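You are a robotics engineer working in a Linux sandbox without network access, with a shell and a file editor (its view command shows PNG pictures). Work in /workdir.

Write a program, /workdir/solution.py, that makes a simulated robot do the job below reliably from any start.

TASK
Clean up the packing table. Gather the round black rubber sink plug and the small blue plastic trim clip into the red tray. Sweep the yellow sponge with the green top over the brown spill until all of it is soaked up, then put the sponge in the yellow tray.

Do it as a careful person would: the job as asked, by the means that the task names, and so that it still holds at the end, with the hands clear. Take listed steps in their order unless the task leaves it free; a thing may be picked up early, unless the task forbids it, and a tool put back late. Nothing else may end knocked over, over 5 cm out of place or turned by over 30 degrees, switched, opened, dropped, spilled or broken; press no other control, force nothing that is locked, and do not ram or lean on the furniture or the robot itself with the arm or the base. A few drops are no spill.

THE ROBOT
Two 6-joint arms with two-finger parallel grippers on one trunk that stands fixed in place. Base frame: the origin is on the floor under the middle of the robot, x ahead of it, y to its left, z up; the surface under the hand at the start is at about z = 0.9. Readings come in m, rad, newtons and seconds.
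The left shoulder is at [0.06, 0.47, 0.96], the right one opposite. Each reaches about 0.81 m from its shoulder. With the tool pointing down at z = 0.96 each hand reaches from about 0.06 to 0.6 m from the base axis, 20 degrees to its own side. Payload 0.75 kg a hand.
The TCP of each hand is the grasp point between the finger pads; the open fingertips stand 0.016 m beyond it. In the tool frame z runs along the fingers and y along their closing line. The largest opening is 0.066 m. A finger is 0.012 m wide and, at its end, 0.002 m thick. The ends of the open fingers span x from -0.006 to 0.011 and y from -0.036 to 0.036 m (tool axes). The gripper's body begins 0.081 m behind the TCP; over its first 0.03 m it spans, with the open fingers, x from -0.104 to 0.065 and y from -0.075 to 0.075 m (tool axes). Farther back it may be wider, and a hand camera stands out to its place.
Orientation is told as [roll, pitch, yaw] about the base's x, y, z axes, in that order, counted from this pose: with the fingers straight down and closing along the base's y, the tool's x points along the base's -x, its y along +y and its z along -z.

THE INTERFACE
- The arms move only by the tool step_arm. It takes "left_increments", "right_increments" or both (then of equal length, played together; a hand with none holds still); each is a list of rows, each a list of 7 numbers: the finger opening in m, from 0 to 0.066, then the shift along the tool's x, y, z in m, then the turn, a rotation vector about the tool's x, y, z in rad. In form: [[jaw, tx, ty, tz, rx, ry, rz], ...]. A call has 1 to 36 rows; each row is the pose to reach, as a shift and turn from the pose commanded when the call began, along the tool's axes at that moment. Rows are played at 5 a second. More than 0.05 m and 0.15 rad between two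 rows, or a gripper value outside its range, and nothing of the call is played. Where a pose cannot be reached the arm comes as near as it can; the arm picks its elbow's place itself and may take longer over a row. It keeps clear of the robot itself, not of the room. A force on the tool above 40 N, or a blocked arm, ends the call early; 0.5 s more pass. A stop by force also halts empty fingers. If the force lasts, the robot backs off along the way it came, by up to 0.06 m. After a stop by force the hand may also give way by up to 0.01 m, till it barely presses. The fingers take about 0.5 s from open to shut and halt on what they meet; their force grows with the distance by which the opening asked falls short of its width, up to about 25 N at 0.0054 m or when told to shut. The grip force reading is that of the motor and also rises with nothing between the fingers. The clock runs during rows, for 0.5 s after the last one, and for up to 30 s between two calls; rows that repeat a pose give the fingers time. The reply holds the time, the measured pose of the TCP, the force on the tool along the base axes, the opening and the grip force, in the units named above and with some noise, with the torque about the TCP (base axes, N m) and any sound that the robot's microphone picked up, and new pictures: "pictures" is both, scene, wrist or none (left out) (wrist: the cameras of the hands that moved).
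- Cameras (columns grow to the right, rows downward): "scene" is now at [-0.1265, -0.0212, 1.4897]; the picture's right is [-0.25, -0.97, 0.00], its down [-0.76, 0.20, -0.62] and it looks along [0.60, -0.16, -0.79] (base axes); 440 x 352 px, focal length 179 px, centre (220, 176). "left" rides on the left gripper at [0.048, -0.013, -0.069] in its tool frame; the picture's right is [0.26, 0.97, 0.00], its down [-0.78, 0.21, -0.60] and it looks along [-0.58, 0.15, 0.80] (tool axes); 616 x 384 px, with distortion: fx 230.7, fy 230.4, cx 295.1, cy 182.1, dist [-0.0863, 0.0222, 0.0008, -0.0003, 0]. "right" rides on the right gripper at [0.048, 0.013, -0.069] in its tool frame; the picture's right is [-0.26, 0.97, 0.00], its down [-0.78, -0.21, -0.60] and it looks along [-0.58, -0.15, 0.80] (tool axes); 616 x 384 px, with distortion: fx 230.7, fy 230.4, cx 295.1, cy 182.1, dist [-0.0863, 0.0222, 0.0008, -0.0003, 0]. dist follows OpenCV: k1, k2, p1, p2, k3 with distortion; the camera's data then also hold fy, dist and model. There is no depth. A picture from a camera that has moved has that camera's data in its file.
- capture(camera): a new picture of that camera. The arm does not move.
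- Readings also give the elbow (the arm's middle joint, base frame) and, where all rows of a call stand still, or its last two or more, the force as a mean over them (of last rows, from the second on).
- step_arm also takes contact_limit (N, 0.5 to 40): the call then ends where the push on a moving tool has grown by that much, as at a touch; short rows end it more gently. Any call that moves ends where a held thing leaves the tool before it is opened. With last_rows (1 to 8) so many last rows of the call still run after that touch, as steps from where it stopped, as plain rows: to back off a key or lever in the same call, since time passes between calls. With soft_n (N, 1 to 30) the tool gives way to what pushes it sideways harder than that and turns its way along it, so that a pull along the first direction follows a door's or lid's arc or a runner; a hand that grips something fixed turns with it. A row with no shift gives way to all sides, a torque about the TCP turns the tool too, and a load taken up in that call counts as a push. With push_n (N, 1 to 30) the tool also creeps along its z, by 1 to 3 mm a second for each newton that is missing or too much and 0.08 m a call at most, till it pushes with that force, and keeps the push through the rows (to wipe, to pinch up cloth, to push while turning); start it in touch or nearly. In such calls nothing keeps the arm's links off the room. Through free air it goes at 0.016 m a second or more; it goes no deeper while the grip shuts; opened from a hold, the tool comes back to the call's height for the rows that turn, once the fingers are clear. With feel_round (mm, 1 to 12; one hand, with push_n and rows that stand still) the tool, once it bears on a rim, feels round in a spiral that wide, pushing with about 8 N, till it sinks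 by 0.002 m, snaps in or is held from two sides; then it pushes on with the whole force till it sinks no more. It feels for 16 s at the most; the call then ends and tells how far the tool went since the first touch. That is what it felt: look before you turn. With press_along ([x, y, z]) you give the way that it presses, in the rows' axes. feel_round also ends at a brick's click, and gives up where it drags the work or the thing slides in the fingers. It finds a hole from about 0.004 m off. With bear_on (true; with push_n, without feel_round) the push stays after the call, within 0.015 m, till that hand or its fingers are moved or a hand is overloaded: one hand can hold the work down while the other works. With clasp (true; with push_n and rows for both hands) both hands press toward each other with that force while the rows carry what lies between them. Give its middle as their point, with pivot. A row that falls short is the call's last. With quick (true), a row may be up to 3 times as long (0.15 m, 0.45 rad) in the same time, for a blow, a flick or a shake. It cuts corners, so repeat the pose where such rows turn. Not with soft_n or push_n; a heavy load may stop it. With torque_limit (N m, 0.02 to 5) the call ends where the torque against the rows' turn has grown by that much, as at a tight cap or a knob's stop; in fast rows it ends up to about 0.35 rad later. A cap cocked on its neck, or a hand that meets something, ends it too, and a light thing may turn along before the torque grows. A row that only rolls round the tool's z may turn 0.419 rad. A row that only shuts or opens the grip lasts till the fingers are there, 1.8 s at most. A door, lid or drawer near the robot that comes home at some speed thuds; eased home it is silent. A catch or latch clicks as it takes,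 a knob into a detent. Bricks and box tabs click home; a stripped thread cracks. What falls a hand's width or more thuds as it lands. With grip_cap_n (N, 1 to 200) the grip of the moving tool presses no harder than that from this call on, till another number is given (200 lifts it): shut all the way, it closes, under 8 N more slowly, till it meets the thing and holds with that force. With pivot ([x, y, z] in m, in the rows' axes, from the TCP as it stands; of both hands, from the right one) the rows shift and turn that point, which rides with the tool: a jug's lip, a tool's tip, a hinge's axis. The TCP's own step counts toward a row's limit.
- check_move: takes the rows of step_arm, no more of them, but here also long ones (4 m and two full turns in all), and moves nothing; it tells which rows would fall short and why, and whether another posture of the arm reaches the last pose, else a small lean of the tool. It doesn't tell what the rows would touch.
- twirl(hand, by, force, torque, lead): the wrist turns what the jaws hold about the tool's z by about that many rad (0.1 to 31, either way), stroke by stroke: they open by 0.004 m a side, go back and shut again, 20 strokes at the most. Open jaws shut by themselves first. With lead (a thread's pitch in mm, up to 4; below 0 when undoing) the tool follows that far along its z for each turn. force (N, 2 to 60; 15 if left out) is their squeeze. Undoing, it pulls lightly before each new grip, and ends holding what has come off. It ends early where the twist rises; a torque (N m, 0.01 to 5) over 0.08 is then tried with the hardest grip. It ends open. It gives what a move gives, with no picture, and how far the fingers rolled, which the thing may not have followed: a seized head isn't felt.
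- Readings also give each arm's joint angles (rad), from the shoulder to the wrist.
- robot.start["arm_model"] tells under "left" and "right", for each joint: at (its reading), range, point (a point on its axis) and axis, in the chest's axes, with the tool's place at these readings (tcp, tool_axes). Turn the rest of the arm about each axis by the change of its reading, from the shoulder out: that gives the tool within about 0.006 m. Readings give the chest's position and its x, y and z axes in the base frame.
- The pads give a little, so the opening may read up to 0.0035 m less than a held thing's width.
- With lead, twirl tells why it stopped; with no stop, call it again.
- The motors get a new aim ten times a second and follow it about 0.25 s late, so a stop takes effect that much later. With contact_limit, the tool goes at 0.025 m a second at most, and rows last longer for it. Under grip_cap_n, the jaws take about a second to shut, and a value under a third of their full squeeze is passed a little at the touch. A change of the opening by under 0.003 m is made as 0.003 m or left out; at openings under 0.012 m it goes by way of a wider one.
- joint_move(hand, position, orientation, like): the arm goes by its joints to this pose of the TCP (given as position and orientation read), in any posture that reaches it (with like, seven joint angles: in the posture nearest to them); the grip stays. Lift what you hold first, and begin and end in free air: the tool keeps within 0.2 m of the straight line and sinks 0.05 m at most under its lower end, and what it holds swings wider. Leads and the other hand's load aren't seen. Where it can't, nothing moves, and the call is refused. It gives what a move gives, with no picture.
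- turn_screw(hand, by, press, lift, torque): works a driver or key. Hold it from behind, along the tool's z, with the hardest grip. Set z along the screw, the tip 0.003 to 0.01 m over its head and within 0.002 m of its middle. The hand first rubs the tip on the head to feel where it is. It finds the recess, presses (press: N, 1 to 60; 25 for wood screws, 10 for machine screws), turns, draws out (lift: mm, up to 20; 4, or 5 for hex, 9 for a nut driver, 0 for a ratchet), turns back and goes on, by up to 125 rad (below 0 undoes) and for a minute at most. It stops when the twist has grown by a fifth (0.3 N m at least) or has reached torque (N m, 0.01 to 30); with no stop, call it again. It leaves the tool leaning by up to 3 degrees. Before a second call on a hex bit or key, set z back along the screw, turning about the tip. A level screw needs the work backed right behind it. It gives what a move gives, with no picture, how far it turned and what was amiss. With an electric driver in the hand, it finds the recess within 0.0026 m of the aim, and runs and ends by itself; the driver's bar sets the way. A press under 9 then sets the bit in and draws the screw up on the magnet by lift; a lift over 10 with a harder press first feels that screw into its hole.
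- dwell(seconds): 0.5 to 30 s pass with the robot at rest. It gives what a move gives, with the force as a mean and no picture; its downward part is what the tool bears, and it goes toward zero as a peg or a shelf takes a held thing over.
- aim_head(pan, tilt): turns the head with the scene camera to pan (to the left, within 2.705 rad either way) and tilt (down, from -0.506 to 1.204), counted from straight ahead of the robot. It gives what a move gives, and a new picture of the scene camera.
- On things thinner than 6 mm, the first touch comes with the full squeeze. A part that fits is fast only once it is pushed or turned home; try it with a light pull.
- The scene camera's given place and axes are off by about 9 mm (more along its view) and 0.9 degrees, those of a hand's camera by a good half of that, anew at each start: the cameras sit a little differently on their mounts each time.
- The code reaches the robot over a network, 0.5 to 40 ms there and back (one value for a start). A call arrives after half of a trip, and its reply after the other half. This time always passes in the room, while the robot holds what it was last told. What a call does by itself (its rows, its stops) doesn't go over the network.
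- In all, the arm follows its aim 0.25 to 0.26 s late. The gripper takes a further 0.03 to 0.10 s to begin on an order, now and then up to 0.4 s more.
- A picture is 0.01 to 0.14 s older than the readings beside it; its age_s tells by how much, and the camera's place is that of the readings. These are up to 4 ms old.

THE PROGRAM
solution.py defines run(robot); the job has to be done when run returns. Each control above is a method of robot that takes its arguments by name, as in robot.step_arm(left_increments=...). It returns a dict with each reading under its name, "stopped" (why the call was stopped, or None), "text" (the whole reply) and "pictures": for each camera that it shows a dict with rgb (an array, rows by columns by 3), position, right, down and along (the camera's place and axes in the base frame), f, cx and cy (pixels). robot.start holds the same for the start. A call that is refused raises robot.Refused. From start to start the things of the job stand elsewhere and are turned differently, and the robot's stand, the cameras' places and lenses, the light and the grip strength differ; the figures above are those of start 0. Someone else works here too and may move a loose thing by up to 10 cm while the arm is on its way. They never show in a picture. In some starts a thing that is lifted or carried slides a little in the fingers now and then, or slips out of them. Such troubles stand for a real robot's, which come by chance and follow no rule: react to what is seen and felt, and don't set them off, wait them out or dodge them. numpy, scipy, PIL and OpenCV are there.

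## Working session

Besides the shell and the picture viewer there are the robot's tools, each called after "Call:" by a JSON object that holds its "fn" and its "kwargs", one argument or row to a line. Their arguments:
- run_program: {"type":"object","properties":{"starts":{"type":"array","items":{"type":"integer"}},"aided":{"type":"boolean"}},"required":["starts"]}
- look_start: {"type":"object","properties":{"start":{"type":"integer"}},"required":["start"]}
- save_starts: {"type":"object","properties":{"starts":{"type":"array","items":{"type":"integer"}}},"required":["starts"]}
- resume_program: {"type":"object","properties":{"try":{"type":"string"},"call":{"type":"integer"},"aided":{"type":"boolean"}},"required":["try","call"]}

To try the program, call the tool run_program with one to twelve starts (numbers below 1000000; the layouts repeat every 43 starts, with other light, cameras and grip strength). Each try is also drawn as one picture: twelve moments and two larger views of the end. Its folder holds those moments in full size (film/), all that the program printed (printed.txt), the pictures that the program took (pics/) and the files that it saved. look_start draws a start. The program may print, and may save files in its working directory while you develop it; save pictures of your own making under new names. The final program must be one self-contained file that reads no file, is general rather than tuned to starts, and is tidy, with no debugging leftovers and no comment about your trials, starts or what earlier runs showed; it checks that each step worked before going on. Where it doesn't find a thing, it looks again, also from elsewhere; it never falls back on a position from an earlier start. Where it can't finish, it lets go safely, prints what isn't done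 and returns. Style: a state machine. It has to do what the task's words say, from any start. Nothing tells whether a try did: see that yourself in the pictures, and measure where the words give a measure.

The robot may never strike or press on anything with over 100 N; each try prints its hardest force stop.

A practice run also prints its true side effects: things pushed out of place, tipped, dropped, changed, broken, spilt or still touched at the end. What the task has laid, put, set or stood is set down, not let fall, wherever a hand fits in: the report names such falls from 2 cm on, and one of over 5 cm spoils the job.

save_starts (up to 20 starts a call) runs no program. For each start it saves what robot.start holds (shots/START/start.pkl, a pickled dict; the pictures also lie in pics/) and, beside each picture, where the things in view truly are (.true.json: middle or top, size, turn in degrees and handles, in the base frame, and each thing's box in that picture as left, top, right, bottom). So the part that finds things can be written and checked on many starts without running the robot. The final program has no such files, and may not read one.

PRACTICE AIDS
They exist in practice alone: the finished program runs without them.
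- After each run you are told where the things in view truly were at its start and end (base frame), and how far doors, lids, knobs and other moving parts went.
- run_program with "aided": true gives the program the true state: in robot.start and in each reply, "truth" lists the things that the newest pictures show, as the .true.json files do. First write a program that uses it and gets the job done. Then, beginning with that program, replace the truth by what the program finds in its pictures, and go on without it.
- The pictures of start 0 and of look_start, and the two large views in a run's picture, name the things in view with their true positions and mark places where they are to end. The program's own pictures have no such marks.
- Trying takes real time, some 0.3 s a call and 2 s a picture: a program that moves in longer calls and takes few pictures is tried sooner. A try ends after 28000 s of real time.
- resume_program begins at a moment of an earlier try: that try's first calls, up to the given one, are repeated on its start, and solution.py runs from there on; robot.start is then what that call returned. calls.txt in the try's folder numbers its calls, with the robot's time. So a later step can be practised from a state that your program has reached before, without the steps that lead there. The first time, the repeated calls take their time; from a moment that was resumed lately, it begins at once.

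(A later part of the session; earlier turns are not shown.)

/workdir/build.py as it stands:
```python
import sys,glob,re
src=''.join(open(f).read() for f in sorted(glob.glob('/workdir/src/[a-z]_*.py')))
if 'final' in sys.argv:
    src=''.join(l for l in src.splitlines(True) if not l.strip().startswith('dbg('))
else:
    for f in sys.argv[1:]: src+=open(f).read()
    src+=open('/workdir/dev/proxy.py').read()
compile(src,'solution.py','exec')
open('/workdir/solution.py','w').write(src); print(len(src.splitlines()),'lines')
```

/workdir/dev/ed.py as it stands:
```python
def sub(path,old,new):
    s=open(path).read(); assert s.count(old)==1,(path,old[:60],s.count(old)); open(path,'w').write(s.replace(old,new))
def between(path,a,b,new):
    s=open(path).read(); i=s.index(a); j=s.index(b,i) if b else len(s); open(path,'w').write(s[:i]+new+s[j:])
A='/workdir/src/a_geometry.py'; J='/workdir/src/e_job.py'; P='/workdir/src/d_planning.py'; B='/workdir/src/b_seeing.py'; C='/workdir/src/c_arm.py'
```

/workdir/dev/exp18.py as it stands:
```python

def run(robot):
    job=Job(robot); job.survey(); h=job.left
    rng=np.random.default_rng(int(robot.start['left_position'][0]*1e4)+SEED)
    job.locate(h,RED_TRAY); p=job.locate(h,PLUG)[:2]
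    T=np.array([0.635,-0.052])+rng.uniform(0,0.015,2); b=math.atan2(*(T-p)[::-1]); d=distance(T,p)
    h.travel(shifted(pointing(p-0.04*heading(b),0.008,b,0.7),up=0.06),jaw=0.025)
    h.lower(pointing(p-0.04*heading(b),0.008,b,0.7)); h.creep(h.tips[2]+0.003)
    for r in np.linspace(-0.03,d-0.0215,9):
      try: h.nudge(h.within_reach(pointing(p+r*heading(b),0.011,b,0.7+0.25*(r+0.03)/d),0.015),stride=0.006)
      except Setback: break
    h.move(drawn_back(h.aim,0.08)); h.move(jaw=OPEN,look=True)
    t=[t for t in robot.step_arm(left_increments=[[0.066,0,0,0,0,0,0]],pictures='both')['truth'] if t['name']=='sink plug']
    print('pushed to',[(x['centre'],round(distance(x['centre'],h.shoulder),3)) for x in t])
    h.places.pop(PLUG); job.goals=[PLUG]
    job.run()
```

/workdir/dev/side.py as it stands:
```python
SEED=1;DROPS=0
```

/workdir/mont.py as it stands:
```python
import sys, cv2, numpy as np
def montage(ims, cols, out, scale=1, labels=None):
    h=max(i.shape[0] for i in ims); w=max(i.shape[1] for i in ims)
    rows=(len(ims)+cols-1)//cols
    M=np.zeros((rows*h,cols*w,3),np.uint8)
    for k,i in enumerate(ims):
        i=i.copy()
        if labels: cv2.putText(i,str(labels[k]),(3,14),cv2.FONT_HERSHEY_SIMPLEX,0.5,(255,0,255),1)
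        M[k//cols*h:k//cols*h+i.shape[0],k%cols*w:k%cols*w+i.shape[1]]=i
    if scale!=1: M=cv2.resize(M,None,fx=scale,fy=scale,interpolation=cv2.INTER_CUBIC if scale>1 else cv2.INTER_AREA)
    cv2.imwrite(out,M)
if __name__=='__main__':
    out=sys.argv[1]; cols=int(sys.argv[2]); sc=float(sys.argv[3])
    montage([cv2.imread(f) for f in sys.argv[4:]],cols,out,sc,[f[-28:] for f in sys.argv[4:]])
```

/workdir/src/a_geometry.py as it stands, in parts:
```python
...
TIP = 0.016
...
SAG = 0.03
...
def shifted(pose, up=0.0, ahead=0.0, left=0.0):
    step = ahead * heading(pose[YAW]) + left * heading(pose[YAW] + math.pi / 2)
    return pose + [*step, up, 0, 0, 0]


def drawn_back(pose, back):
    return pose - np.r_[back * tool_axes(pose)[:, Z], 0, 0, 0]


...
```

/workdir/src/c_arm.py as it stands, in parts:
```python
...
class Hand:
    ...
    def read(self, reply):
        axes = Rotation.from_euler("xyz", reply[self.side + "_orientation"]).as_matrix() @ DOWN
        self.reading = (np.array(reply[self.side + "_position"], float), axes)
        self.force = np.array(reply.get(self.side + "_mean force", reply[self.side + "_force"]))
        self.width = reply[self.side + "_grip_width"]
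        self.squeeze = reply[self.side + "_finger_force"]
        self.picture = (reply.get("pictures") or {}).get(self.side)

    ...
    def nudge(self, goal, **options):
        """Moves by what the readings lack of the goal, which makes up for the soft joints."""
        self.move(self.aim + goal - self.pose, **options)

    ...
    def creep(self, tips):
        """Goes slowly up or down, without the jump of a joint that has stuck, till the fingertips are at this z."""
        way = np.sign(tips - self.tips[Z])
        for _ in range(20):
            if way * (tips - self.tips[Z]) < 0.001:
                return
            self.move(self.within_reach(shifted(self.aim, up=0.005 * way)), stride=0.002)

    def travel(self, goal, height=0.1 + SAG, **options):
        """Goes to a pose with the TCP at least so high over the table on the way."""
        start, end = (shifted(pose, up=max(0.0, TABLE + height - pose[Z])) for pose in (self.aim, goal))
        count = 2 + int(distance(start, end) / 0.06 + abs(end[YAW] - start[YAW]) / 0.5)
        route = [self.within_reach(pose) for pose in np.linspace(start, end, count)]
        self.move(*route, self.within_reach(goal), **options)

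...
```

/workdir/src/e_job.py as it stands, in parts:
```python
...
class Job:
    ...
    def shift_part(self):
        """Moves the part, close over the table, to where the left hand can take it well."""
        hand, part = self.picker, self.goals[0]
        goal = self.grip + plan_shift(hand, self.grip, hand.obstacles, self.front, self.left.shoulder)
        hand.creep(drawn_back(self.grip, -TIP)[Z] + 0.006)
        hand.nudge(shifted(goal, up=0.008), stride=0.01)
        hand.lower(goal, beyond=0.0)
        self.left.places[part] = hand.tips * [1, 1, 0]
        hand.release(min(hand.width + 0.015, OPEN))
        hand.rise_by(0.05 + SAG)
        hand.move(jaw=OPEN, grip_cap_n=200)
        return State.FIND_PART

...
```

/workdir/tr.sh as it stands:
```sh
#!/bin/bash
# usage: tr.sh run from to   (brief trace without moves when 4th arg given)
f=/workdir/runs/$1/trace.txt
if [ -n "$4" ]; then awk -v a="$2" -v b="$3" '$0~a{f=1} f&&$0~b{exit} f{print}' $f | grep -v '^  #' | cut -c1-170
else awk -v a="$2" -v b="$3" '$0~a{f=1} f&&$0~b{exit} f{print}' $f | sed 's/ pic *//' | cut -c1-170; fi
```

```bash
cd /workdir; python3 - <<'E'
exec(open('/workdir/dev/ed.py').read())
sub(J,'''        """Moves the part, close over the table, to where the left hand can take it well."""''','''        """Moves the part to where the left hand can take it well. Held by its ends, it stays close over the table."""''')
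sub(J,'''        hand.creep(drawn_back(self.grip, -TIP)[Z] + 0.006)
        hand.nudge(shifted(goal, up=0.008), stride=0.01)
''','''        if hand is self.right:
            hand.travel(shifted(goal, up=0.03 + SAG), height=0.05 + SAG)
        else:
            hand.creep(drawn_back(self.grip, -TIP)[Z] + 0.006)
            hand.nudge(shifted(goal, up=0.008), stride=0.01)
''')
E
python3 build.py dev/side.py dev/exp18.py
```

```text
1499 lines
```

Call:
{"fn": "run_program", "kwargs": {
  "starts": [107,150,193],
  "aided": true
}}

```text
start 107: the program ran to its end; ended at 171 s after 99 calls; force stops 0; side effects: none; picture: runs/055_start107/film.png
truly, at the start (base frame, m): trim clip middle [0.38, 0.125, 0.909], turned -7.0 degrees; parts tray middle [0.488, 0.161, 0.92], turned -89.0 degrees; sink plug middle [0.538, -0.017, 0.91], turned 109.0 degrees; sponge middle [0.432, -0.273, 0.916]; parts tray middle [0.562, -0.161, 0.915], turned -98.0 degrees; brake pad box middle [0.38, -0.45, 0.937], turned -86.0 degrees
truly, at the end (base frame, m): trim clip middle [0.38, 0.125, 0.909], turned -7.0 degrees; parts tray middle [0.49, 0.16, 0.92], turned -89.0 degrees; sink plug middle [0.505, 0.146, 0.914], turned 74.0 degrees; sponge middle [0.432, -0.273, 0.916]; parts tray middle [0.56, -0.162, 0.915], turned -98.0 degrees; brake pad box middle [0.38, -0.45, 0.937], turned -86.0 degrees; fuel filter box middle [0.38, -0.63, 0.97], turned -98.0 degrees
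truly, parts that move: top packing table drawer slides from 0 (shut) to 336 (open) mm: 0 at the start, 0 to 0 on the way, 0 at the end
pushed to [([0.635, -0.043, 0.91], 0.771)]
The job is done.

start 150: the program ran to its end; ended at 173 s after 100 calls; force stops 0; side effects: none; picture: runs/055_start150/film.png
truly, at the start (base frame, m): trim clip middle [0.38, 0.125, 0.909], turned -7.0 degrees; parts tray middle [0.488, 0.161, 0.92], turned -89.0 degrees; sink plug middle [0.538, -0.017, 0.91], turned 109.0 degrees; sponge middle [0.432, -0.273, 0.916]; parts tray middle [0.562, -0.161, 0.915], turned -98.0 degrees; brake pad box middle [0.38, -0.45, 0.937], turned -86.0 degrees
truly, at the end (base frame, m): trim clip middle [0.38, 0.125, 0.909], turned -7.0 degrees; parts tray middle [0.489, 0.16, 0.92], turned -89.0 degrees; sink plug middle [0.499, 0.148, 0.914], turned 113.0 degrees; sponge middle [0.432, -0.273, 0.916]; parts tray middle [0.558, -0.161, 0.915], turned -98.0 degrees; brake pad box middle [0.38, -0.45, 0.937], turned -86.0 degrees; fuel filter box middle [0.38, -0.63, 0.97], turned -98.0 degrees
truly, parts that move: top packing table drawer slides from 0 (shut) to 336 (open) mm: 0 at the start, 0 to 0 on the way, 0 at the end
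pushed to [([0.635, -0.053, 0.91], 0.777)]
The job is done.

start 193: the program ran to its end; ended at 174 s after 102 calls; force stops 0; side effects: none; picture: runs/055_start193/film.png
truly, at the start (base frame, m): trim clip middle [0.38, 0.125, 0.909], turned -7.0 degrees; parts tray middle [0.488, 0.161, 0.92], turned -89.0 degrees; sink plug middle [0.538, -0.017, 0.91], turned 109.0 degrees; sponge middle [0.432, -0.273, 0.916]; parts tray middle [0.562, -0.161, 0.915], turned -98.0 degrees; brake pad box middle [0.38, -0.45, 0.937], turned -86.0 degrees
truly, at the end (base frame, m): trim clip middle [0.38, 0.125, 0.909], turned -7.0 degrees; parts tray middle [0.489, 0.16, 0.92], turned -89.0 degrees; sink plug middle [0.502, 0.148, 0.914], turned 71.0 degrees; sponge middle [0.432, -0.273, 0.916]; parts tray middle [0.559, -0.162, 0.915], turned -97.0 degrees; brake pad box middle [0.38, -0.45, 0.937], turned -86.0 degrees; fuel filter box middle [0.38, -0.63, 0.97], turned -98.0 degrees
truly, parts that move: top packing table drawer slides from 0 (shut) to 336 (open) mm: 0 at the start, 0 to 0 on the way, 0 at the end
pushed to [([0.632, -0.055, 0.91], 0.776)]
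The job is done.
```

```bash
cd /workdir; python3 build.py; cat dev/checks.py
```

```text
1482 lines
import sys,re,glob,pickle,cv2,numpy as np; sys.path.insert(0,'/workdir')
from mont import montage
ims=[];lab=[]
for d in sorted(glob.glob(f'/workdir/runs/{sys.argv[1]}_start*'),key=lambda d:int(d.split('start')[-1])):
    log=pickle.load(open(d+'/log.pkl','rb')); t=open(d+'/trace.txt').read().splitlines(); last=None
    for l in t:
        m=re.match(r'  #(\d+) ',l)
        if m: last=int(m[1])
        if l.startswith('    remains') or l.startswith('    spill left'):
            p=list(log[last][2]['pictures'].values())[0]; ims.append(np.ascontiguousarray(p['rgb'][:260,130:470,::-1])); lab.append(d.split('start')[-1]+' '+' '.join(l.split()[:2]))
montage(ims,int(sys.argv[2]),'/workdir/tmp/a.png',float(sys.argv[3]),lab)
```

Call:
{"fn": "run_program", "kwargs": {
  "starts": [219,220,221,222,223,224,225,226,227,228,229,230]
}}

```text
start 219: the program ran to its end; ended at 267 s after 153 calls; force stops 0; side effects: none; picture: runs/056_start219/film.png
truly, at the start (base frame, m): trim clip middle [0.366, 0.077, 0.909], turned -149.0 degrees; parts tray middle [0.538, -0.014, 0.92], turned 8.0 degrees; sink plug middle [0.579, 0.187, 0.91], turned 46.0 degrees; sponge middle [0.353, -0.273, 0.916]; parts tray middle [0.619, -0.206, 0.915], turned -33.0 degrees; brake pad box middle [0.43, -0.45, 0.937], turned -86.0 degrees
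truly, at the end (base frame, m): trim clip middle [0.529, -0.01, 0.917], turned 120.0 degrees; parts tray middle [0.535, -0.011, 0.92], turned 8.0 degrees; sink plug middle [0.55, -0.036, 0.914], turned 36.0 degrees; sponge middle [0.619, -0.205, 0.92]; parts tray middle [0.619, -0.206, 0.915], turned -33.0 degrees; brake pad box middle [0.43, -0.45, 0.937], turned -86.0 degrees; fuel filter box middle [0.43, -0.63, 0.97], turned -98.0 degrees
truly, parts that move: top packing table drawer slides from 0 (shut) to 336 (open) mm: 0 at the start, 0 to 0 on the way, 0 at the end; scanner clear key slides from 0 (shut) to 4 (open) mm: -0 at the start, -0 to -0 on the way, -0 at the end; second packing table drawer slides from 0 (shut) to 336 (open) mm: 0 at the start, 0 to 0 on the way, 0 at the end
The job is done.

start 220: the program ran to its end; ended at 250 s after 146 calls; force stops 0; side effects: none; picture: runs/056_start220/film.png
truly, at the start (base frame, m): trim clip middle [0.381, 0.169, 0.909], turned -91.0 degrees; parts tray middle [0.427, 0.074, 0.92], turned -103.0 degrees; sink plug middle [0.463, 0.301, 0.91], turned -143.0 degrees; sponge middle [0.302, -0.181, 0.916]; parts tray middle [0.505, -0.204, 0.915], turned -43.0 degrees; brake pad box middle [0.38, -0.4, 0.937], turned -86.0 degrees
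truly, at the end (base frame, m): trim clip middle [0.401, 0.073, 0.913], turned -18.0 degrees; parts tray middle [0.428, 0.077, 0.92], turned -103.0 degrees; sink plug middle [0.441, 0.058, 0.914], turned -178.0 degrees; sponge middle [0.505, -0.208, 0.92]; parts tray middle [0.505, -0.204, 0.915], turned -43.0 degrees; fuel filter box middle [0.38, -0.58, 0.97], turned -98.0 degrees; brake pad box middle [0.38, -0.4, 0.937], turned -86.0 degrees; parts tray middle [0.37, -0.8, 0.93], turned -90.0 degrees
truly, parts that move: top packing table drawer slides from 0 (shut) to 336 (open) mm: 0 at the start, 0 to 0 on the way, 0 at the end; scanner clear key slides from 0 (shut) to 4 (open) mm: -0 at the start, -0 to -0 on the way, -0 at the end; second packing table drawer slides from 0 (shut) to 336 (open) mm: 0 at the start, 0 to 0 on the way, 0 at the end
The job is done.

start 221: the program ran to its end; ended at 306 s after 174 calls; force stops 0; side effects: none; picture: runs/056_start221/film.png
truly, at the start (base frame, m): trim clip middle [0.384, 0.262, 0.909], turned 12.0 degrees; parts tray middle [0.349, 0.16, 0.92], turned 175.0 degrees; sink plug middle [0.578, 0.256, 0.91], turned -68.0 degrees; sponge middle [0.388, -0.161, 0.916]; parts tray middle [0.596, -0.08, 0.915], turned -93.0 degrees; brake pad box middle [0.38, -0.35, 0.937], turned -86.0 degrees
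truly, at the end (base frame, m): trim clip middle [0.326, 0.154, 0.913], turned -11.0 degrees; parts tray middle [0.351, 0.161, 0.92], turned 177.0 degrees; sink plug middle [0.369, 0.142, 0.914], turned -94.0 degrees; sponge middle [0.614, -0.02, 0.92]; parts tray middle [0.613, -0.023, 0.915], turned -95.0 degrees; fuel filter box middle [0.38, -0.53, 0.97], turned -98.0 degrees; brake pad box middle [0.38, -0.35, 0.937], turned -86.0 degrees; parts tray middle [0.37, -0.75, 0.93], turned -90.0 degrees
truly, parts that move: top packing table drawer slides from 0 (shut) to 336 (open) mm: 0 at the start, 0 to 0 on the way, 0 at the end; second packing table drawer slides from 0 (shut) to 336 (open) mm: 0 at the start, 0 to 0 on the way, 0 at the end
FIND_TRAY: the yellow tray is not where it was
The job is done.

start 222: the program ran to its end; ended at 329 s after 187 calls; force stops 0; side effects: none; picture: runs/056_start222/film.png
truly, at the start (base frame, m): trim clip middle [0.378, 0.203, 0.909], turned 28.0 degrees; parts tray middle [0.472, 0.055, 0.92], turned 0.0 degrees; sink plug middle [0.526, 0.167, 0.91], turned -20.0 degrees; sponge middle [0.349, -0.264, 0.916]; parts tray middle [0.597, -0.155, 0.915], turned 10.0 degrees; brake pad box middle [0.38, -0.45, 0.937], turned -86.0 degrees
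truly, at the end (base frame, m): trim clip middle [0.465, 0.083, 0.912], turned 110.0 degrees; parts tray middle [0.471, 0.054, 0.92], turned 1.0 degrees; sink plug middle [0.489, 0.043, 0.914], turned 21.0 degrees; sponge middle [0.597, -0.155, 0.92]; parts tray middle [0.597, -0.155, 0.915], turned 10.0 degrees; brake pad box middle [0.38, -0.45, 0.937], turned -86.0 degrees; fuel filter box middle [0.38, -0.63, 0.97], turned -98.0 degrees
truly, parts that move: top packing table drawer slides from 0 (shut) to 336 (open) mm: 0 at the start, 0 to 0 on the way, 0 at the end; second packing table drawer slides from 0 (shut) to 336 (open) mm: 0 at the start, 0 to 0 on the way, 0 at the end
PICK_PART: the sink plug is not where it was
SET_DOWN_PART: the trim clip slipped out of the fingers
SET_DOWN_PART: the trim clip slipped out of the fingers
The job is done.

start 223: the program ran to its end; ended at 314 s after 190 calls; force stops 0; side effects: none; picture: runs/056_start223/film.png
truly, at the start (base frame, m): parts tray middle [0.476, 0.081, 0.92], turned -38.0 degrees; sink plug middle [0.665, 0.185, 0.91], turned 162.0 degrees; sponge middle [0.413, -0.248, 0.916]; parts tray middle [0.596, -0.099, 0.915], turned -81.0 degrees; brake pad box middle [0.43, -0.4, 0.937], turned -86.0 degrees
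truly, at the end (base frame, m): trim clip middle [0.475, 0.09, 0.913], turned -35.0 degrees; parts tray middle [0.48, 0.077, 0.92], turned -37.0 degrees; sink plug middle [0.486, 0.048, 0.914], turned 108.0 degrees; sponge middle [0.6, -0.101, 0.92]; parts tray middle [0.596, -0.099, 0.915], turned -81.0 degrees; fuel filter box middle [0.43, -0.58, 0.97], turned -98.0 degrees; brake pad box middle [0.43, -0.4, 0.937], turned -86.0 degrees; parts tray middle [0.42, -0.8, 0.93], turned -90.0 degrees
truly, parts that move: top packing table drawer slides from 0 (shut) to 336 (open) mm: 0 at the start, 0 to 0 on the way, 0 at the end; second packing table drawer slides from 0 (shut) to 336 (open) mm: 0 at the start, 0 to 0 on the way, 0 at the end; scanner clear key slides from 0 (shut) to 4 (open) mm: -0 at the start, -0 to -0 on the way, -0 at the end
SET_DOWN_PART: the sink plug met something above the tray's floor
The job is done.

start 224: the program ran to its end; ended at 265 s after 150 calls; force stops 0; side effects: none; picture: runs/056_start224/film.png
truly, at the start (base frame, m): trim clip middle [0.403, 0.127, 0.909], turned -127.0 degrees; parts tray middle [0.508, 0.049, 0.92], turned -53.0 degrees; sink plug middle [0.615, 0.261, 0.91], turned -48.0 degrees; sponge middle [0.496, -0.244, 0.916]; parts tray middle [0.637, -0.189, 0.915], turned 48.0 degrees; brake pad box middle [0.48, -0.45, 0.937], turned -86.0 degrees
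truly, at the end (base frame, m): trim clip middle [0.506, 0.054, 0.913], turned -56.0 degrees; parts tray middle [0.507, 0.05, 0.92], turned -53.0 degrees; sink plug middle [0.547, 0.044, 0.914], turned -43.0 degrees; sponge middle [0.64, -0.185, 0.92]; parts tray middle [0.637, -0.189, 0.915], turned 47.0 degrees; brake pad box middle [0.48, -0.45, 0.937], turned -86.0 degrees; fuel filter box middle [0.48, -0.63, 0.97], turned -98.0 degrees
truly, parts that move: top packing table drawer slides from 0 (shut) to 336 (open) mm: 0 at the start, 0 to 0 on the way, 0 at the end; second packing table drawer slides from 0 (shut) to 336 (open) mm: 0 at the start, 0 to 0 on the way, 0 at the end
The job is done.

start 225: the program ran to its end; ended at 300 s after 185 calls; force stops 0; side effects: none; picture: runs/056_start225/film.png
truly, at the start (base frame, m): parts tray middle [0.449, 0.218, 0.92], turned 36.0 degrees; sink plug middle [0.631, 0.24, 0.91], turned -68.0 degrees; sponge middle [0.409, -0.198, 0.916]; parts tray middle [0.568, -0.135, 0.915], turned -38.0 degrees; brake pad box middle [0.43, -0.35, 0.937], turned -86.0 degrees
truly, at the end (base frame, m): trim clip middle [0.43, 0.241, 0.913], turned 126.0 degrees; parts tray middle [0.449, 0.225, 0.92], turned 36.0 degrees; sink plug middle [0.471, 0.215, 0.914], turned -70.0 degrees; sponge middle [0.569, -0.138, 0.92]; parts tray middle [0.569, -0.134, 0.915], turned -39.0 degrees; fuel filter box middle [0.43, -0.53, 0.97], turned -98.0 degrees; brake pad box middle [0.43, -0.35, 0.937], turned -86.0 degrees; parts tray middle [0.42, -0.75, 0.93], turned -90.0 degrees
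truly, parts that move: top packing table drawer slides from 0 (shut) to 336 (open) mm: 0 at the start, 0 to 0 on the way, 0 at the end; second packing table drawer slides from 0 (shut) to 336 (open) mm: 0 at the start, 0 to 0 on the way, 0 at the end; scanner clear key slides from 0 (shut) to 4 (open) mm: -0 at the start, -0 to -0 on the way, -0 at the end
PICK_PART: the sink plug is not where it was
The job is done.

start 226: the program ran to its end; ended at 253 s after 141 calls; force stops 0; side effects: none; picture: runs/056_start226/film.png
truly, at the start (base frame, m): trim clip middle [0.481, 0.203, 0.909], turned 24.0 degrees; parts tray middle [0.45, 0.096, 0.92], turned 90.0 degrees; sink plug middle [0.66, 0.209, 0.91], turned -61.0 degrees; sponge middle [0.403, -0.212, 0.916]; parts tray middle [0.553, -0.172, 0.915], turned -75.0 degrees; brake pad box middle [0.43, -0.4, 0.937], turned -86.0 degrees
truly, at the end (base frame, m): trim clip middle [0.445, 0.104, 0.913], turned -48.0 degrees; parts tray middle [0.454, 0.096, 0.92], turned 91.0 degrees; sink plug middle [0.477, 0.074, 0.914], turned -83.0 degrees; sponge middle [0.554, -0.172, 0.92]; parts tray middle [0.553, -0.172, 0.915], turned -75.0 degrees; fuel filter box middle [0.43, -0.58, 0.97], turned -98.0 degrees; brake pad box middle [0.43, -0.4, 0.937], turned -86.0 degrees; parts tray middle [0.42, -0.8, 0.93], turned -90.0 degrees
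truly, parts that move: top packing table drawer slides from 0 (shut) to 336 (open) mm: 0 at the start, 0 to 0 on the way, 0 at the end; second packing table drawer slides from 0 (shut) to 336 (open) mm: 0 at the start, 0 to 0 on the way, 0 at the end
The job is done.

start 227: the program ran to its end; ended at 262 s after 144 calls; force stops 0; side effects: none; picture: runs/056_start227/film.png
truly, at the start (base frame, m): trim clip middle [0.318, 0.247, 0.909], turned 75.0 degrees; parts tray middle [0.392, 0.039, 0.92], turned 125.0 degrees; sink plug middle [0.571, 0.037, 0.91], turned -6.0 degrees; sponge middle [0.368, -0.282, 0.916]; parts tray middle [0.597, -0.106, 0.915], turned 66.0 degrees; brake pad box middle [0.38, -0.45, 0.937], turned -86.0 degrees
truly, at the end (base frame, m): trim clip middle [0.374, 0.054, 0.913], turned 130.0 degrees; parts tray middle [0.39, 0.043, 0.92], turned 126.0 degrees; sink plug middle [0.413, 0.038, 0.914], turned 41.0 degrees; sponge middle [0.599, -0.106, 0.92]; parts tray middle [0.597, -0.106, 0.915], turned 66.0 degrees; brake pad box middle [0.38, -0.45, 0.937], turned -86.0 degrees; fuel filter box middle [0.38, -0.63, 0.97], turned -98.0 degrees
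truly, parts that move: top packing table drawer slides from 0 (shut) to 336 (open) mm: 0 at the start, 0 to 0 on the way, 0 at the end; second packing table drawer slides from 0 (shut) to 336 (open) mm: 0 at the start, 0 to 0 on the way, 0 at the end
The job is done.

start 228: the program ran to its end; ended at 257 s after 147 calls; force stops 0; side effects: none; picture: runs/056_start228/film.png
truly, at the start (base frame, m): trim clip middle [0.262, 0.181, 0.909], turned -55.0 degrees; parts tray middle [0.382, 0.145, 0.92], turned 92.0 degrees; sink plug middle [0.51, 0.198, 0.91], turned -119.0 degrees; sponge middle [0.424, -0.292, 0.916]; parts tray middle [0.666, -0.196, 0.915], turned -8.0 degrees; brake pad box middle [0.38, -0.45, 0.937], turned -86.0 degrees
truly, at the end (base frame, m): trim clip middle [0.366, 0.157, 0.913], turned -90.0 degrees; parts tray middle [0.374, 0.145, 0.92], turned 92.0 degrees; sink plug middle [0.39, 0.125, 0.914], turned -132.0 degrees; sponge middle [0.669, -0.194, 0.92]; parts tray middle [0.666, -0.196, 0.915], turned -8.0 degrees; brake pad box middle [0.38, -0.45, 0.937], turned -86.0 degrees; fuel filter box middle [0.38, -0.63, 0.97], turned -98.0 degrees
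truly, parts that move: top packing table drawer slides from 0 (shut) to 336 (open) mm: 0 at the start, 0 to 0 on the way, 0 at the end; scanner clear key slides from 0 (shut) to 4 (open) mm: -0 at the start, -0 to -0 on the way, -0 at the end; second packing table drawer slides from 0 (shut) to 336 (open) mm: 0 at the start, 0 to 0 on the way, 0 at the end
The job is done.

start 229: the program ran to its end; ended at 279 s after 152 calls; force stops 0; side effects: none; picture: runs/056_start229/film.png
truly, at the start (base frame, m): trim clip middle [0.48, 0.131, 0.909], turned 108.0 degrees; parts tray middle [0.445, 0.023, 0.92], turned 80.0 degrees; sink plug middle [0.572, 0.09, 0.91], turned -57.0 degrees; sponge middle [0.426, -0.33, 0.916]; parts tray middle [0.646, -0.164, 0.915], turned 27.0 degrees; brake pad box middle [0.43, -0.5, 0.937], turned -86.0 degrees
truly, at the end (base frame, m): trim clip middle [0.435, 0.038, 0.913], turned 158.0 degrees; parts tray middle [0.449, 0.029, 0.92], turned 80.0 degrees; sink plug middle [0.467, 0.009, 0.914], turned -82.0 degrees; sponge middle [0.647, -0.161, 0.92]; parts tray middle [0.646, -0.164, 0.915], turned 27.0 degrees; brake pad box middle [0.43, -0.5, 0.937], turned -86.0 degrees; fuel filter box middle [0.43, -0.68, 0.97], turned -98.0 degrees
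truly, parts that move: top packing table drawer slides from 0 (shut) to 336 (open) mm: 0 at the start, 0 to 0 on the way, 0 at the end; second packing table drawer slides from 0 (shut) to 336 (open) mm: 0 at the start, 0 to 0 on the way, 0 at the end
PICK_PART: the sink plug is not where it was
The job is done.

start 230: the program ran to its end; ended at 269 s after 150 calls; force stops 0; side effects: none; picture: runs/056_start230/film.png
truly, at the start (base frame, m): trim clip middle [0.352, 0.018, 0.909], turned -74.0 degrees; parts tray middle [0.465, 0.015, 0.92], turned 74.0 degrees; sink plug middle [0.545, 0.186, 0.91], turned 14.0 degrees; sponge middle [0.41, -0.262, 0.916]; parts tray middle [0.603, -0.182, 0.915], turned 117.0 degrees; brake pad box middle [0.38, -0.45, 0.937], turned -86.0 degrees
truly, at the end (base frame, m): trim clip middle [0.465, 0.016, 0.912], turned -19.0 degrees; parts tray middle [0.475, 0.016, 0.92], turned 75.0 degrees; sink plug middle [0.494, -0.017, 0.914], turned -20.0 degrees; sponge middle [0.603, -0.182, 0.92]; parts tray middle [0.603, -0.182, 0.915], turned 117.0 degrees; brake pad box middle [0.38, -0.45, 0.937], turned -86.0 degrees; fuel filter box middle [0.38, -0.63, 0.97], turned -98.0 degrees
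truly, parts that move: top packing table drawer slides from 0 (shut) to 336 (open) mm: 0 at the start, 0 to 0 on the way, 0 at the end; second packing table drawer slides from 0 (shut) to 336 (open) mm: 0 at the start, 0 to 0 on the way, 0 at the end
PICK_PART: the trim clip is not where it was
The job is done.
```

```bash
cd /workdir; python3 dev/sum.py 056; python3 dev/checks.py 056 6 0.8
```

```text
056_start219 fpdffpdfYMFPWCSsLF. Fmax 32 low [5, -7, 3, -1, -1] slides 11 ahead [4, 4, 4] rem ['0'] intray ['[0.0029 0.0022]'] tilt ['2.6', '1.2', '2.5', '2.5', '1.6', '1.8', '1.3'] watch [[-2, 1], [1, -2]]
056_start220 fpdffpdfYMFPWCSsLF. Fmax 26 low [3, 3, 1, 3, -2] slides 14 ahead [6, 6, 6] rem ['0'] intray ['[-0.0038 -0.0034]'] tilt ['3.1', '1.5', '1.5', '1.8', '1.7', '1.6'] watch [[0, 1], [0, 0]]
056_start221 fpdffpmfpdfYYMFPWCSsLF. Fmax 36 low [4, 4, 5, 0, 3, 5, 1] slides 10 ahead [5, 6, 6] rem ['0'] intray ['[-0.0058  0.0024]'] tilt ['1.9', '1.7', '1.7', '1.6'] watch [[-1, 0], [1, -2]]
056_start222 fpfpdffpdfpdfpdfYMFPWCSsLF. Fmax 33 low [3, -1, 3, 1, 1, 7, 0] slides 10 ahead [6, 5, 5] rem ['0'] intray ['[-0.0039  0.0009]'] tilt ['1.9', '1.0', '1.0', '1.1', '1.4', '2.4'] watch [[0, 0], [-4, 2]]
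056_start223 fpddffpdfYMFUFPWCSsLHLF. Fmax 30 low [3, 29, -2, 2, 2, 0, 0] slides 10 ahead [7, 7, 7] rem ['0'] intray ['[ 0.0023 -0.0024]'] tilt ['2.1', '0.6', '0.6', '0.6', '12.4', '2.2', '0.6', '0.8', '0.1'] watch [[-1, 0], [-1, 2]]
056_start224 fpdffpdfYMFPWCSsLF. Fmax 31 low [3, 1, 2, 2, 0] slides 10 ahead [3, 3, 3] rem ['0'] intray ['[-0.0012 -0.002 ]'] tilt ['1.8', '0.3', '0.3', '0.8', '0.8', '0.4'] watch [[-2, -3], [-4, 4]]
056_start225 fpfpdffpdfYMFUFPWCSsLHLF. Fmax 35 low [4, -1, 8, 4, -1, -1] slides 11 ahead [5, 4, 4] rem ['0'] intray ['[-0.005   0.0032]'] tilt ['2.2', '2.6', '0.5', '0.5', '9.9', '2.1', '1.2', '0.9', '1.0'] watch [[1, 3], [6, 1]]
056_start226 fpdffpdfYMFPWCSsLF. Fmax 27 low [5, 4, 2, 0, 0] slides 9 ahead [5, 3, 4] rem ['0'] intray ['[0.001  0.0035]'] tilt ['2.3', '0.3', '0.3', '1.3', '1.6', '1.7'] watch [[-1, 4], [-3, 5]]
056_start227 fpdffpdfYMFPWCSsLF. Fmax 33 low [4, 2, 5, 4, -1] slides 10 ahead [4, 3, 3] rem ['0'] intray ['[-0.003   0.0004]'] tilt ['1.4', '0.6', '0.6', '0.6', '0.9', '1.7'] watch [[-1, 0], [0, 0]]
056_start228 fpdffpdfYMFPWCSsLF. Fmax 33 low [3, 6, 1, 2, -1] slides 11 ahead [5, 3, 4] rem ['0'] intray ['[0.0023 0.0012]'] tilt ['2.2', '1.5', '1.5', '1.5', '1.5', '1.5'] watch [[1, 0], [-1, 3]]
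056_start229 fpfpdffpdfYMFPWCSsLF. Fmax 35 low [4, 5, 3, 5, 1] slides 12 ahead [5, 3, 3] rem ['0'] intray ['[0.0028 0.0004]'] tilt ['2.3', '2.0', '2.0', '2.1', '2.0', '2.1'] watch [[0, 0], [1, -1]]
056_start230 fpdffpfpdfYMFPWCSsLF. Fmax 30 low [4, 5, 4, 4, 0] slides 9 ahead [8, 5, 5] rem ['0'] intray ['[-0.0057  0.0005]'] tilt ['2.4', '1.2', '1.2', '1.6', '1.7', '2.2'] watch [[1, 1], [2, 0]]
```

View /workdir/tmp/a.png

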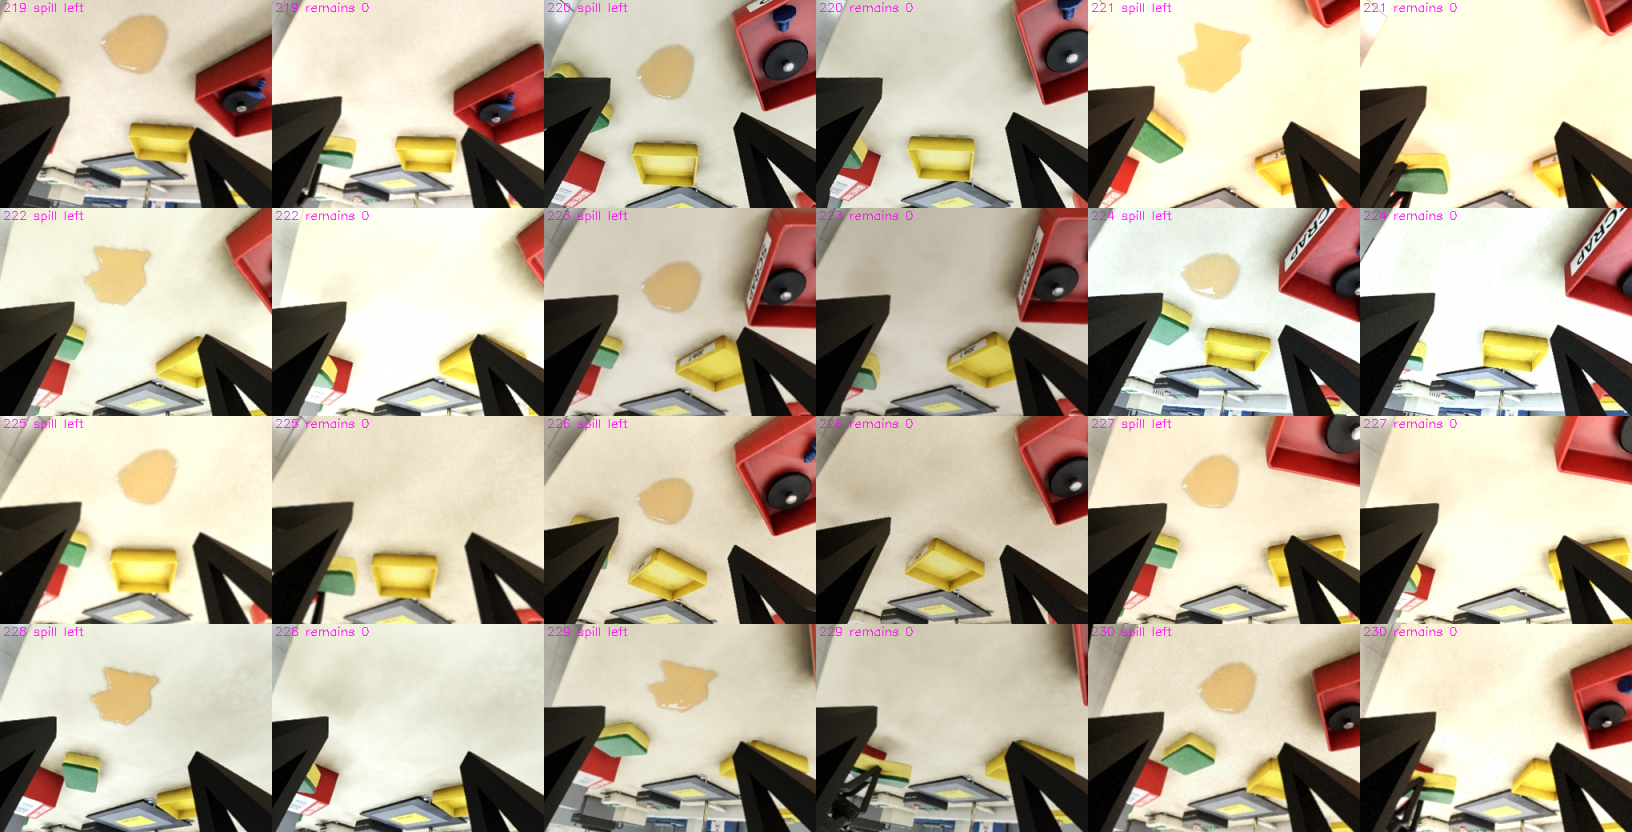

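```bash
cd /workdir; ./tr.sh 056_start223 'STATE PICK_PART' 'STATE FIND_PART' | cut -c1-150 | grep -v "calib\|fit " | tail -36; echo; ./tr.sh 056_start222 'see trim clip' 'STATE FIND_TRAY' | cut -c1-190 | grep -A7 "grip_cap_n': 15"; echo;  ./tr.sh 056_start219 'see trim clip' 'STATE FIND_TRAY' | cut -c1-150 | grep -A24 "grip_cap_n': 15"
```

```text
  #13 l t=25.9 n=2 p=[0.6614, 0.1789, 0.9188] o=[0.077, -0.626, -0.497] F=[4.2, -2.7, 9.0] w=0.0659 ff=0.0
    lowered, off [ 0.0005 -0.0007  0.0032  0.0019  0.0057 -0.0056]
  #14 l t=28.5 n=3 p=[0.6642, 0.1843, 0.9184] o=[0.087, -0.63, -0.499] F=[1.22, 0.25, 7.39] w=0.0437 ff=14.1{'grip_cap_n': 15}  
  #15 l t=29.4 n=2 p=[0.6637, 0.1843, 0.9185] o=[0.085, -0.627, -0.499] F=[-11.7, 6.7, -0.8] w=0.0439 ff=10.7{'grip_cap_n': 10}  
STATE SET_DOWN_PART
  #16 l t=32.9 n=15 p=[0.4457, 0.1133, 0.9856] o=[0.07, -0.129, -0.763] F=[18.17, -17.07, 2.68] w=0.0439 ff=10.3
    see red tray  [0.4831 0.0732 0.8828] twist [-4.4  0.7  0. ] rise 0.0007
    choose: slack 0.0350 room -0.0008 cost -0.0101
  #17 l t=36.9 n=12 p=[0.4833, 0.0472, 0.9924] o=[0.021, -0.54, -1.489] F=[-6.9, 6.1, 1.2] w=0.0439 ff=10.2
  #18 l t=37.9 n=2 p=[0.4869, 0.0445, 0.9709] o=[0.035, -0.567, -1.494] F=[4.3, -3.9, 5.5] w=0.0439 ff=11.1
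  #19 l t=39.0 n=3 p=[0.4864, 0.0456, 0.9614] o=[0.019, -0.564, -1.482] F=[3.23, -3.22, 6.44] w=0.0439 ff=10.4
  #20 l t=40.1 n=3 p=[0.486, 0.0458, 0.9512] o=[0.023, -0.571, -1.487] F=[3.31, -2.94, 5.96] w=0.0439 ff=10.3
  #21 l t=41.3 n=3 p=[0.4865, 0.0455, 0.9479] o=[0.031, -0.574, -1.494] F=[5.85, -4.06, 10.06] w=0.0438 ff=10.4
  #22 l t=42.2 n=2 p=[0.4864, 0.0456, 0.9476] o=[0.031, -0.574, -1.494] F=[4.9, -3.0, 9.0] w=0.0438 ff=10.4
    lowered, off [ 0.0006 -0.      0.0289 -0.0079  0.0097  0.0089]
SETBACK the sink plug met something above the tray's floor
  #23 l t=43.2 n=2 p=[0.4849, 0.048, 0.9553] o=[0.011, -0.552, -1.482] F=[-17.0, 12.2, -4.9] w=0.0439 ff=10.7
STATE SET_DOWN_PART
  #24 l t=46.9 n=16 p=[0.441, 0.1141, 0.9842] o=[0.079, -0.106, -0.771] F=[-1.68, 2.65, -8.36] w=0.0439 ff=10.7
    see red tray  [0.4836 0.0722 0.8885] twist [-4.5  0.8  0. ] rise 0.0006
    choose: slack 0.0350 room -0.0008 cost -0.0101
  #25 l t=50.8 n=12 p=[0.486, 0.0453, 0.9949] o=[0.033, -0.546, -1.494] F=[3.9, -4.9, 7.1] w=0.0439 ff=10.4
  #26 l t=51.8 n=2 p=[0.4864, 0.0451, 0.9689] o=[0.025, -0.56, -1.483] F=[3.6, -2.4, 6.6] w=0.0439 ff=10.6
  #27 l t=52.9 n=3 p=[0.4868, 0.0451, 0.958] o=[0.026, -0.565, -1.478] F=[3.92, -3.12, 6.2] w=0.0439 ff=11.1
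  #28 l t=54.0 n=3 p=[0.487, 0.0446, 0.9493] o=[0.028, -0.569, -1.479] F=[3.88, -2.75, 7.11] w=0.0439 ff=10.8
  #29 l t=55.2 n=3 p=[0.4866, 0.0443, 0.9394] o=[0.023, -0.564, -1.487] F=[1.5, -0.62, 7.94] w=0.0439 ff=10.3
  #30 l t=56.3 n=3 p=[0.4866, 0.0457, 0.9288] o=[0.025, -0.56, -1.48] F=[3.97, -2.65, 5.84] w=0.0439 ff=10.2
  #31 l t=57.5 n=3 p=[0.487, 0.0456, 0.9229] o=[0.027, -0.56, -1.48] F=[3.06, -1.55, 5.55] w=0.0439 ff=10.8
  #32 l t=58.6 n=3 p=[0.4868, 0.0456, 0.9191] o=[0.026, -0.56, -1.482] F=[2.72, -1.91, 5.68] w=0.0439 ff=10.6
  #33 l t=59.7 n=3 p=[0.4878, 0.0447, 0.9177] o=[0.033, -0.566, -1.486] F=[5.08, -2.91, 7.7] w=0.0438 ff=10.8
  #34 l t=60.9 n=3 p=[0.4885, 0.0436, 0.9172] o=[0.038, -0.574, -1.487] F=[9.12, -5.54, 11.52] w=0.0438 ff=10.1
  #35 l t=61.8 n=2 p=[0.4885, 0.0435, 0.9172] o=[0.04, -0.574, -1.489] F=[6.9, -4.7, 9.6] w=0.0439 ff=10.7
    lowered, off [ 0.002  -0.0011 -0.0016 -0.0063  0.0104  0.014 ]
  #36 l t=63.1 n=3 p=[0.4883, 0.0427, 0.9172] o=[0.043, -0.578, -1.492] F=[11.34, -7.72, 10.54] w=0.0508 ff=0.0
  #37 l t=64.5 n=4 p=[0.4849, 0.0453, 0.964] o=[-0.011, -0.533, -1.461] F=[-1.6, 2.9, -8.1] w=0.0509 ff=0.0
  #38 l t=65.4 n=1 p=[0.4855, 0.0451, 0.9679] o=[-0.007, -0.532, -1.459] F=[0.57, 0.22, -6.91] w=0.0659 ff=0.1

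  #54 l t=94.7 n=3 p=[0.3764, 0.202, 0.9167] o=[-0.051, -0.003, 0.574] F=[-2.08, 1.94, 8.68] w=0.0202 ff=12.8{'grip_cap_n': 15}  
  #55 l t=95.7 n=2 p=[0.3744, 0.2032, 0.9189] o=[-0.037, 0.002, 0.574] F=[-6.7, 4.5, -4.1] w=0.0204 ff=4.9{'grip_cap_n': 4}  
STATE SET_DOWN_PART
  #56 l t=100.4 n=20 p=[0.4393, 0.0908, 1.0098] o=[-0.016, -0.234, -0.761] F=[0.4, -1.2, 0.4] w=0.0 ff=10.5stopped in row 18 (left hand): the held thing left the tool; th
SETBACK the trim clip slipped out of the fingers
  #57 l t=101.7 n=3 p=[0.4393, 0.0908, 1.0098] o=[-0.016, -0.234, -0.761] F=[-0.06, -0.05, -0.57] w=0.006 ff=0.1
  #58 l t=103.1 n=2 p=[0.4393, 0.0909, 1.0098] o=[-0.016, -0.234, -0.761] F=[-0.46, 0.19, -1.15] w=0.066 ff=0.2
STATE FIND_PART
--
  #74 l t=130.2 n=3 p=[0.3666, 0.133, 0.9171] o=[-0.021, -0.047, -0.835] F=[-1.58, 3.85, 5.78] w=0.0211 ff=13.2{'grip_cap_n': 15}  
  #75 l t=131.1 n=2 p=[0.3613, 0.1332, 0.9214] o=[-0.024, -0.021, -0.834] F=[-7.7, 7.7, -4.7] w=0.0214 ff=5.1{'grip_cap_n': 4}  
STATE SET_DOWN_PART
  #76 l t=133.2 n=9 p=[0.378, 0.1233, 1.0076] o=[-0.026, -0.072, -0.824] F=[6.5, -7.6, 5.3] w=0.0 ff=2.9stopped in row 4 (left hand): the held thing left the tool; the co
SETBACK the trim clip slipped out of the fingers
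  #77 l t=134.6 n=3 p=[0.3779, 0.1232, 1.0066] o=[-0.026, -0.072, -0.824] F=[6.3, -6.85, 4.36] w=0.006 ff=0.1
  #78 l t=135.9 n=2 p=[0.3778, 0.1233, 1.0064] o=[-0.026, -0.07, -0.824] F=[6.47, -6.86, 4.36] w=0.0658 ff=0.1
STATE FIND_PART
--
  #91 l t=155.6 n=3 p=[0.3496, 0.1327, 0.9169] o=[-0.015, -0.051, -0.864] F=[1.13, 0.06, 7.02] w=0.0211 ff=14.2{'grip_cap_n': 15}  
  #92 l t=156.5 n=2 p=[0.3459, 0.1353, 0.9171] o=[-0.019, -0.028, -0.864] F=[-4.8, 6.9, -5.0] w=0.0216 ff=4.9{'grip_cap_n': 4}  
STATE SET_DOWN_PART
  #93 l t=159.0 n=10 p=[0.4351, 0.0926, 1.0835] o=[-0.021, -0.288, -0.78] F=[-14.84, 13.99, -9.68] w=0.0216 ff=4.7
    fit red tray [0.4798 0.0513 1.6379] err [ 1.  -0.1] 0.0043 match 0.92 misfit 0.24 shown 0.85 belied 0.02
    see red tray  [0.4798 0.0513 1.6379] twist [ 3.9  1.  -0. ] rise 0.0042
  #94 l t=160.8 n=6 p=[0.4405, 0.0891, 1.0093] o=[-0.038, -0.229, -0.775] F=[1.61, -2.32, 5.67] w=0.0216 ff=4.9
    fit red tray [0.4756 0.0509 0.068 ] err [0.5 2.3] -0.0007 match 0.60 misfit 0.32 shown 0.67 belied 0.04

  #49 l t=84.4 n=3 p=[0.3701, 0.0803, 0.9178] o=[-0.007, 0.056, 0.498] F=[2.09, -1.32, 7.68] w=0.0204 ff=13.1{'grip_cap_n': 15}  
  #50 l t=85.3 n=2 p=[0.3672, 0.0831, 0.9222] o=[0.015, 0.061, 0.496] F=[-8.7, 10.7, -4.6] w=0.0207 ff=4.3{'grip_cap_n': 4}  
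STATE SET_DOWN_PART
  #51 l t=89.9 n=20 p=[0.4796, 0.0412, 0.9903] o=[-0.07, -0.477, -0.758] F=[17.21, -17.69, 3.59] w=0.0207 ff=4.3
    fit red tray [ 0.5406 -0.0124  1.64  ] err [-0.6  0.9] -0.0016 match 0.82 misfit 0.38 shown 0.72 belied 0.02
    see red tray  [ 0.5406 -0.0124  1.64  ] twist [ 1.4 -2.  -0. ] rise -0.0001
    choose: slack 0.0350 room -0.0003 cost -0.0007
  #52 l t=92.7 n=9 p=[0.5334, -0.0029, 1.0126] o=[-0.051, -0.794, -1.06] F=[-17.99, 14.13, -2.91] w=0.0207 ff=4.6
  #53 l t=93.8 n=3 p=[0.5375, -0.0042, 0.9836] o=[-0.052, -0.74, -1.068] F=[-20.8, 15.7, -4.3] w=0.0207 ff=4.3
  #54 l t=95.0 n=3 p=[0.5365, -0.0029, 0.9692] o=[-0.051, -0.733, -1.073] F=[6.32, -5.87, 5.1] w=0.0207 ff=4.3
  #55 l t=96.1 n=3 p=[0.5364, -0.003, 0.9645] o=[-0.049, -0.731, -1.077] F=[-10.43, 7.61, 0.02] w=0.0207 ff=4.3
  #56 l t=97.2 n=3 p=[0.5362, -0.0026, 0.9568] o=[-0.049, -0.729, -1.075] F=[2.58, -2.16, 6.27] w=0.0207 ff=3.9
  #57 l t=98.4 n=3 p=[0.5359, -0.0036, 0.9464] o=[-0.061, -0.723, -1.07] F=[0.41, -0.78, 5.37] w=0.0207 ff=4.7
  #58 l t=99.5 n=3 p=[0.5348, -0.0026, 0.936] o=[-0.061, -0.719, -1.071] F=[3.05, -3.24, 5.61] w=0.0207 ff=4.5
  #59 l t=100.6 n=3 p=[0.5354, -0.0026, 0.9338] o=[-0.059, -0.723, -1.071] F=[2.62, -1.98, 5.87] w=0.0207 ff=4.6
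  #60 l t=101.8 n=3 p=[0.5353, -0.0028, 0.9306] o=[-0.059, -0.724, -1.07] F=[-0.63, 0.66, 5.83] w=0.0207 ff=4.1
  #61 l t=102.9 n=3 p=[0.5368, -0.0037, 0.9303] o=[-0.049, -0.735, -1.08] F=[9.91, -7.92, 10.99] w=0.0204 ff=4.1
  #62 l t=103.8 n=2 p=[0.5368, -0.0037, 0.9303] o=[-0.049, -0.735, -1.08] F=[-2.8, 2.2, 6.9] w=0.0204 ff=3.4
    lowered, off [ 0.0009 -0.0008 -0.0006 -0.009   0.0099  0.0076]
  #63 l t=105.4 n=3 p=[0.5362, -0.0044, 0.9313] o=[-0.05, -0.738, -1.081] F=[-6.87, 4.98, -1.31] w=0.0275 ff=0.0
  #64 l t=106.9 n=5 p=[0.536, -0.0029, 0.9848] o=[-0.063, -0.752, -1.045] F=[1.1, 0.0, -8.2] w=0.0275 ff=0.0
  #65 l t=107.9 n=1 p=[0.5359, -0.0027, 0.9864] o=[-0.061, -0.754, -1.045] F=[13.06, -10.34, -2.38] w=0.066 ff=0.0
STATE FIND_PART
  #66 l t=110.2 n=9 p=[0.4712, 0.0589, 1.0488] o=[-0.051, -0.447, -0.761] F=[18.56, -16.73, 4.81] w=0.066 ff=0.1
    fit red tray [ 0.5346 -0.0144  1.6523] err [0.  0.3] 0.0029 match 0.87 misfit 0.28 shown 0.91 belied 0.02
```

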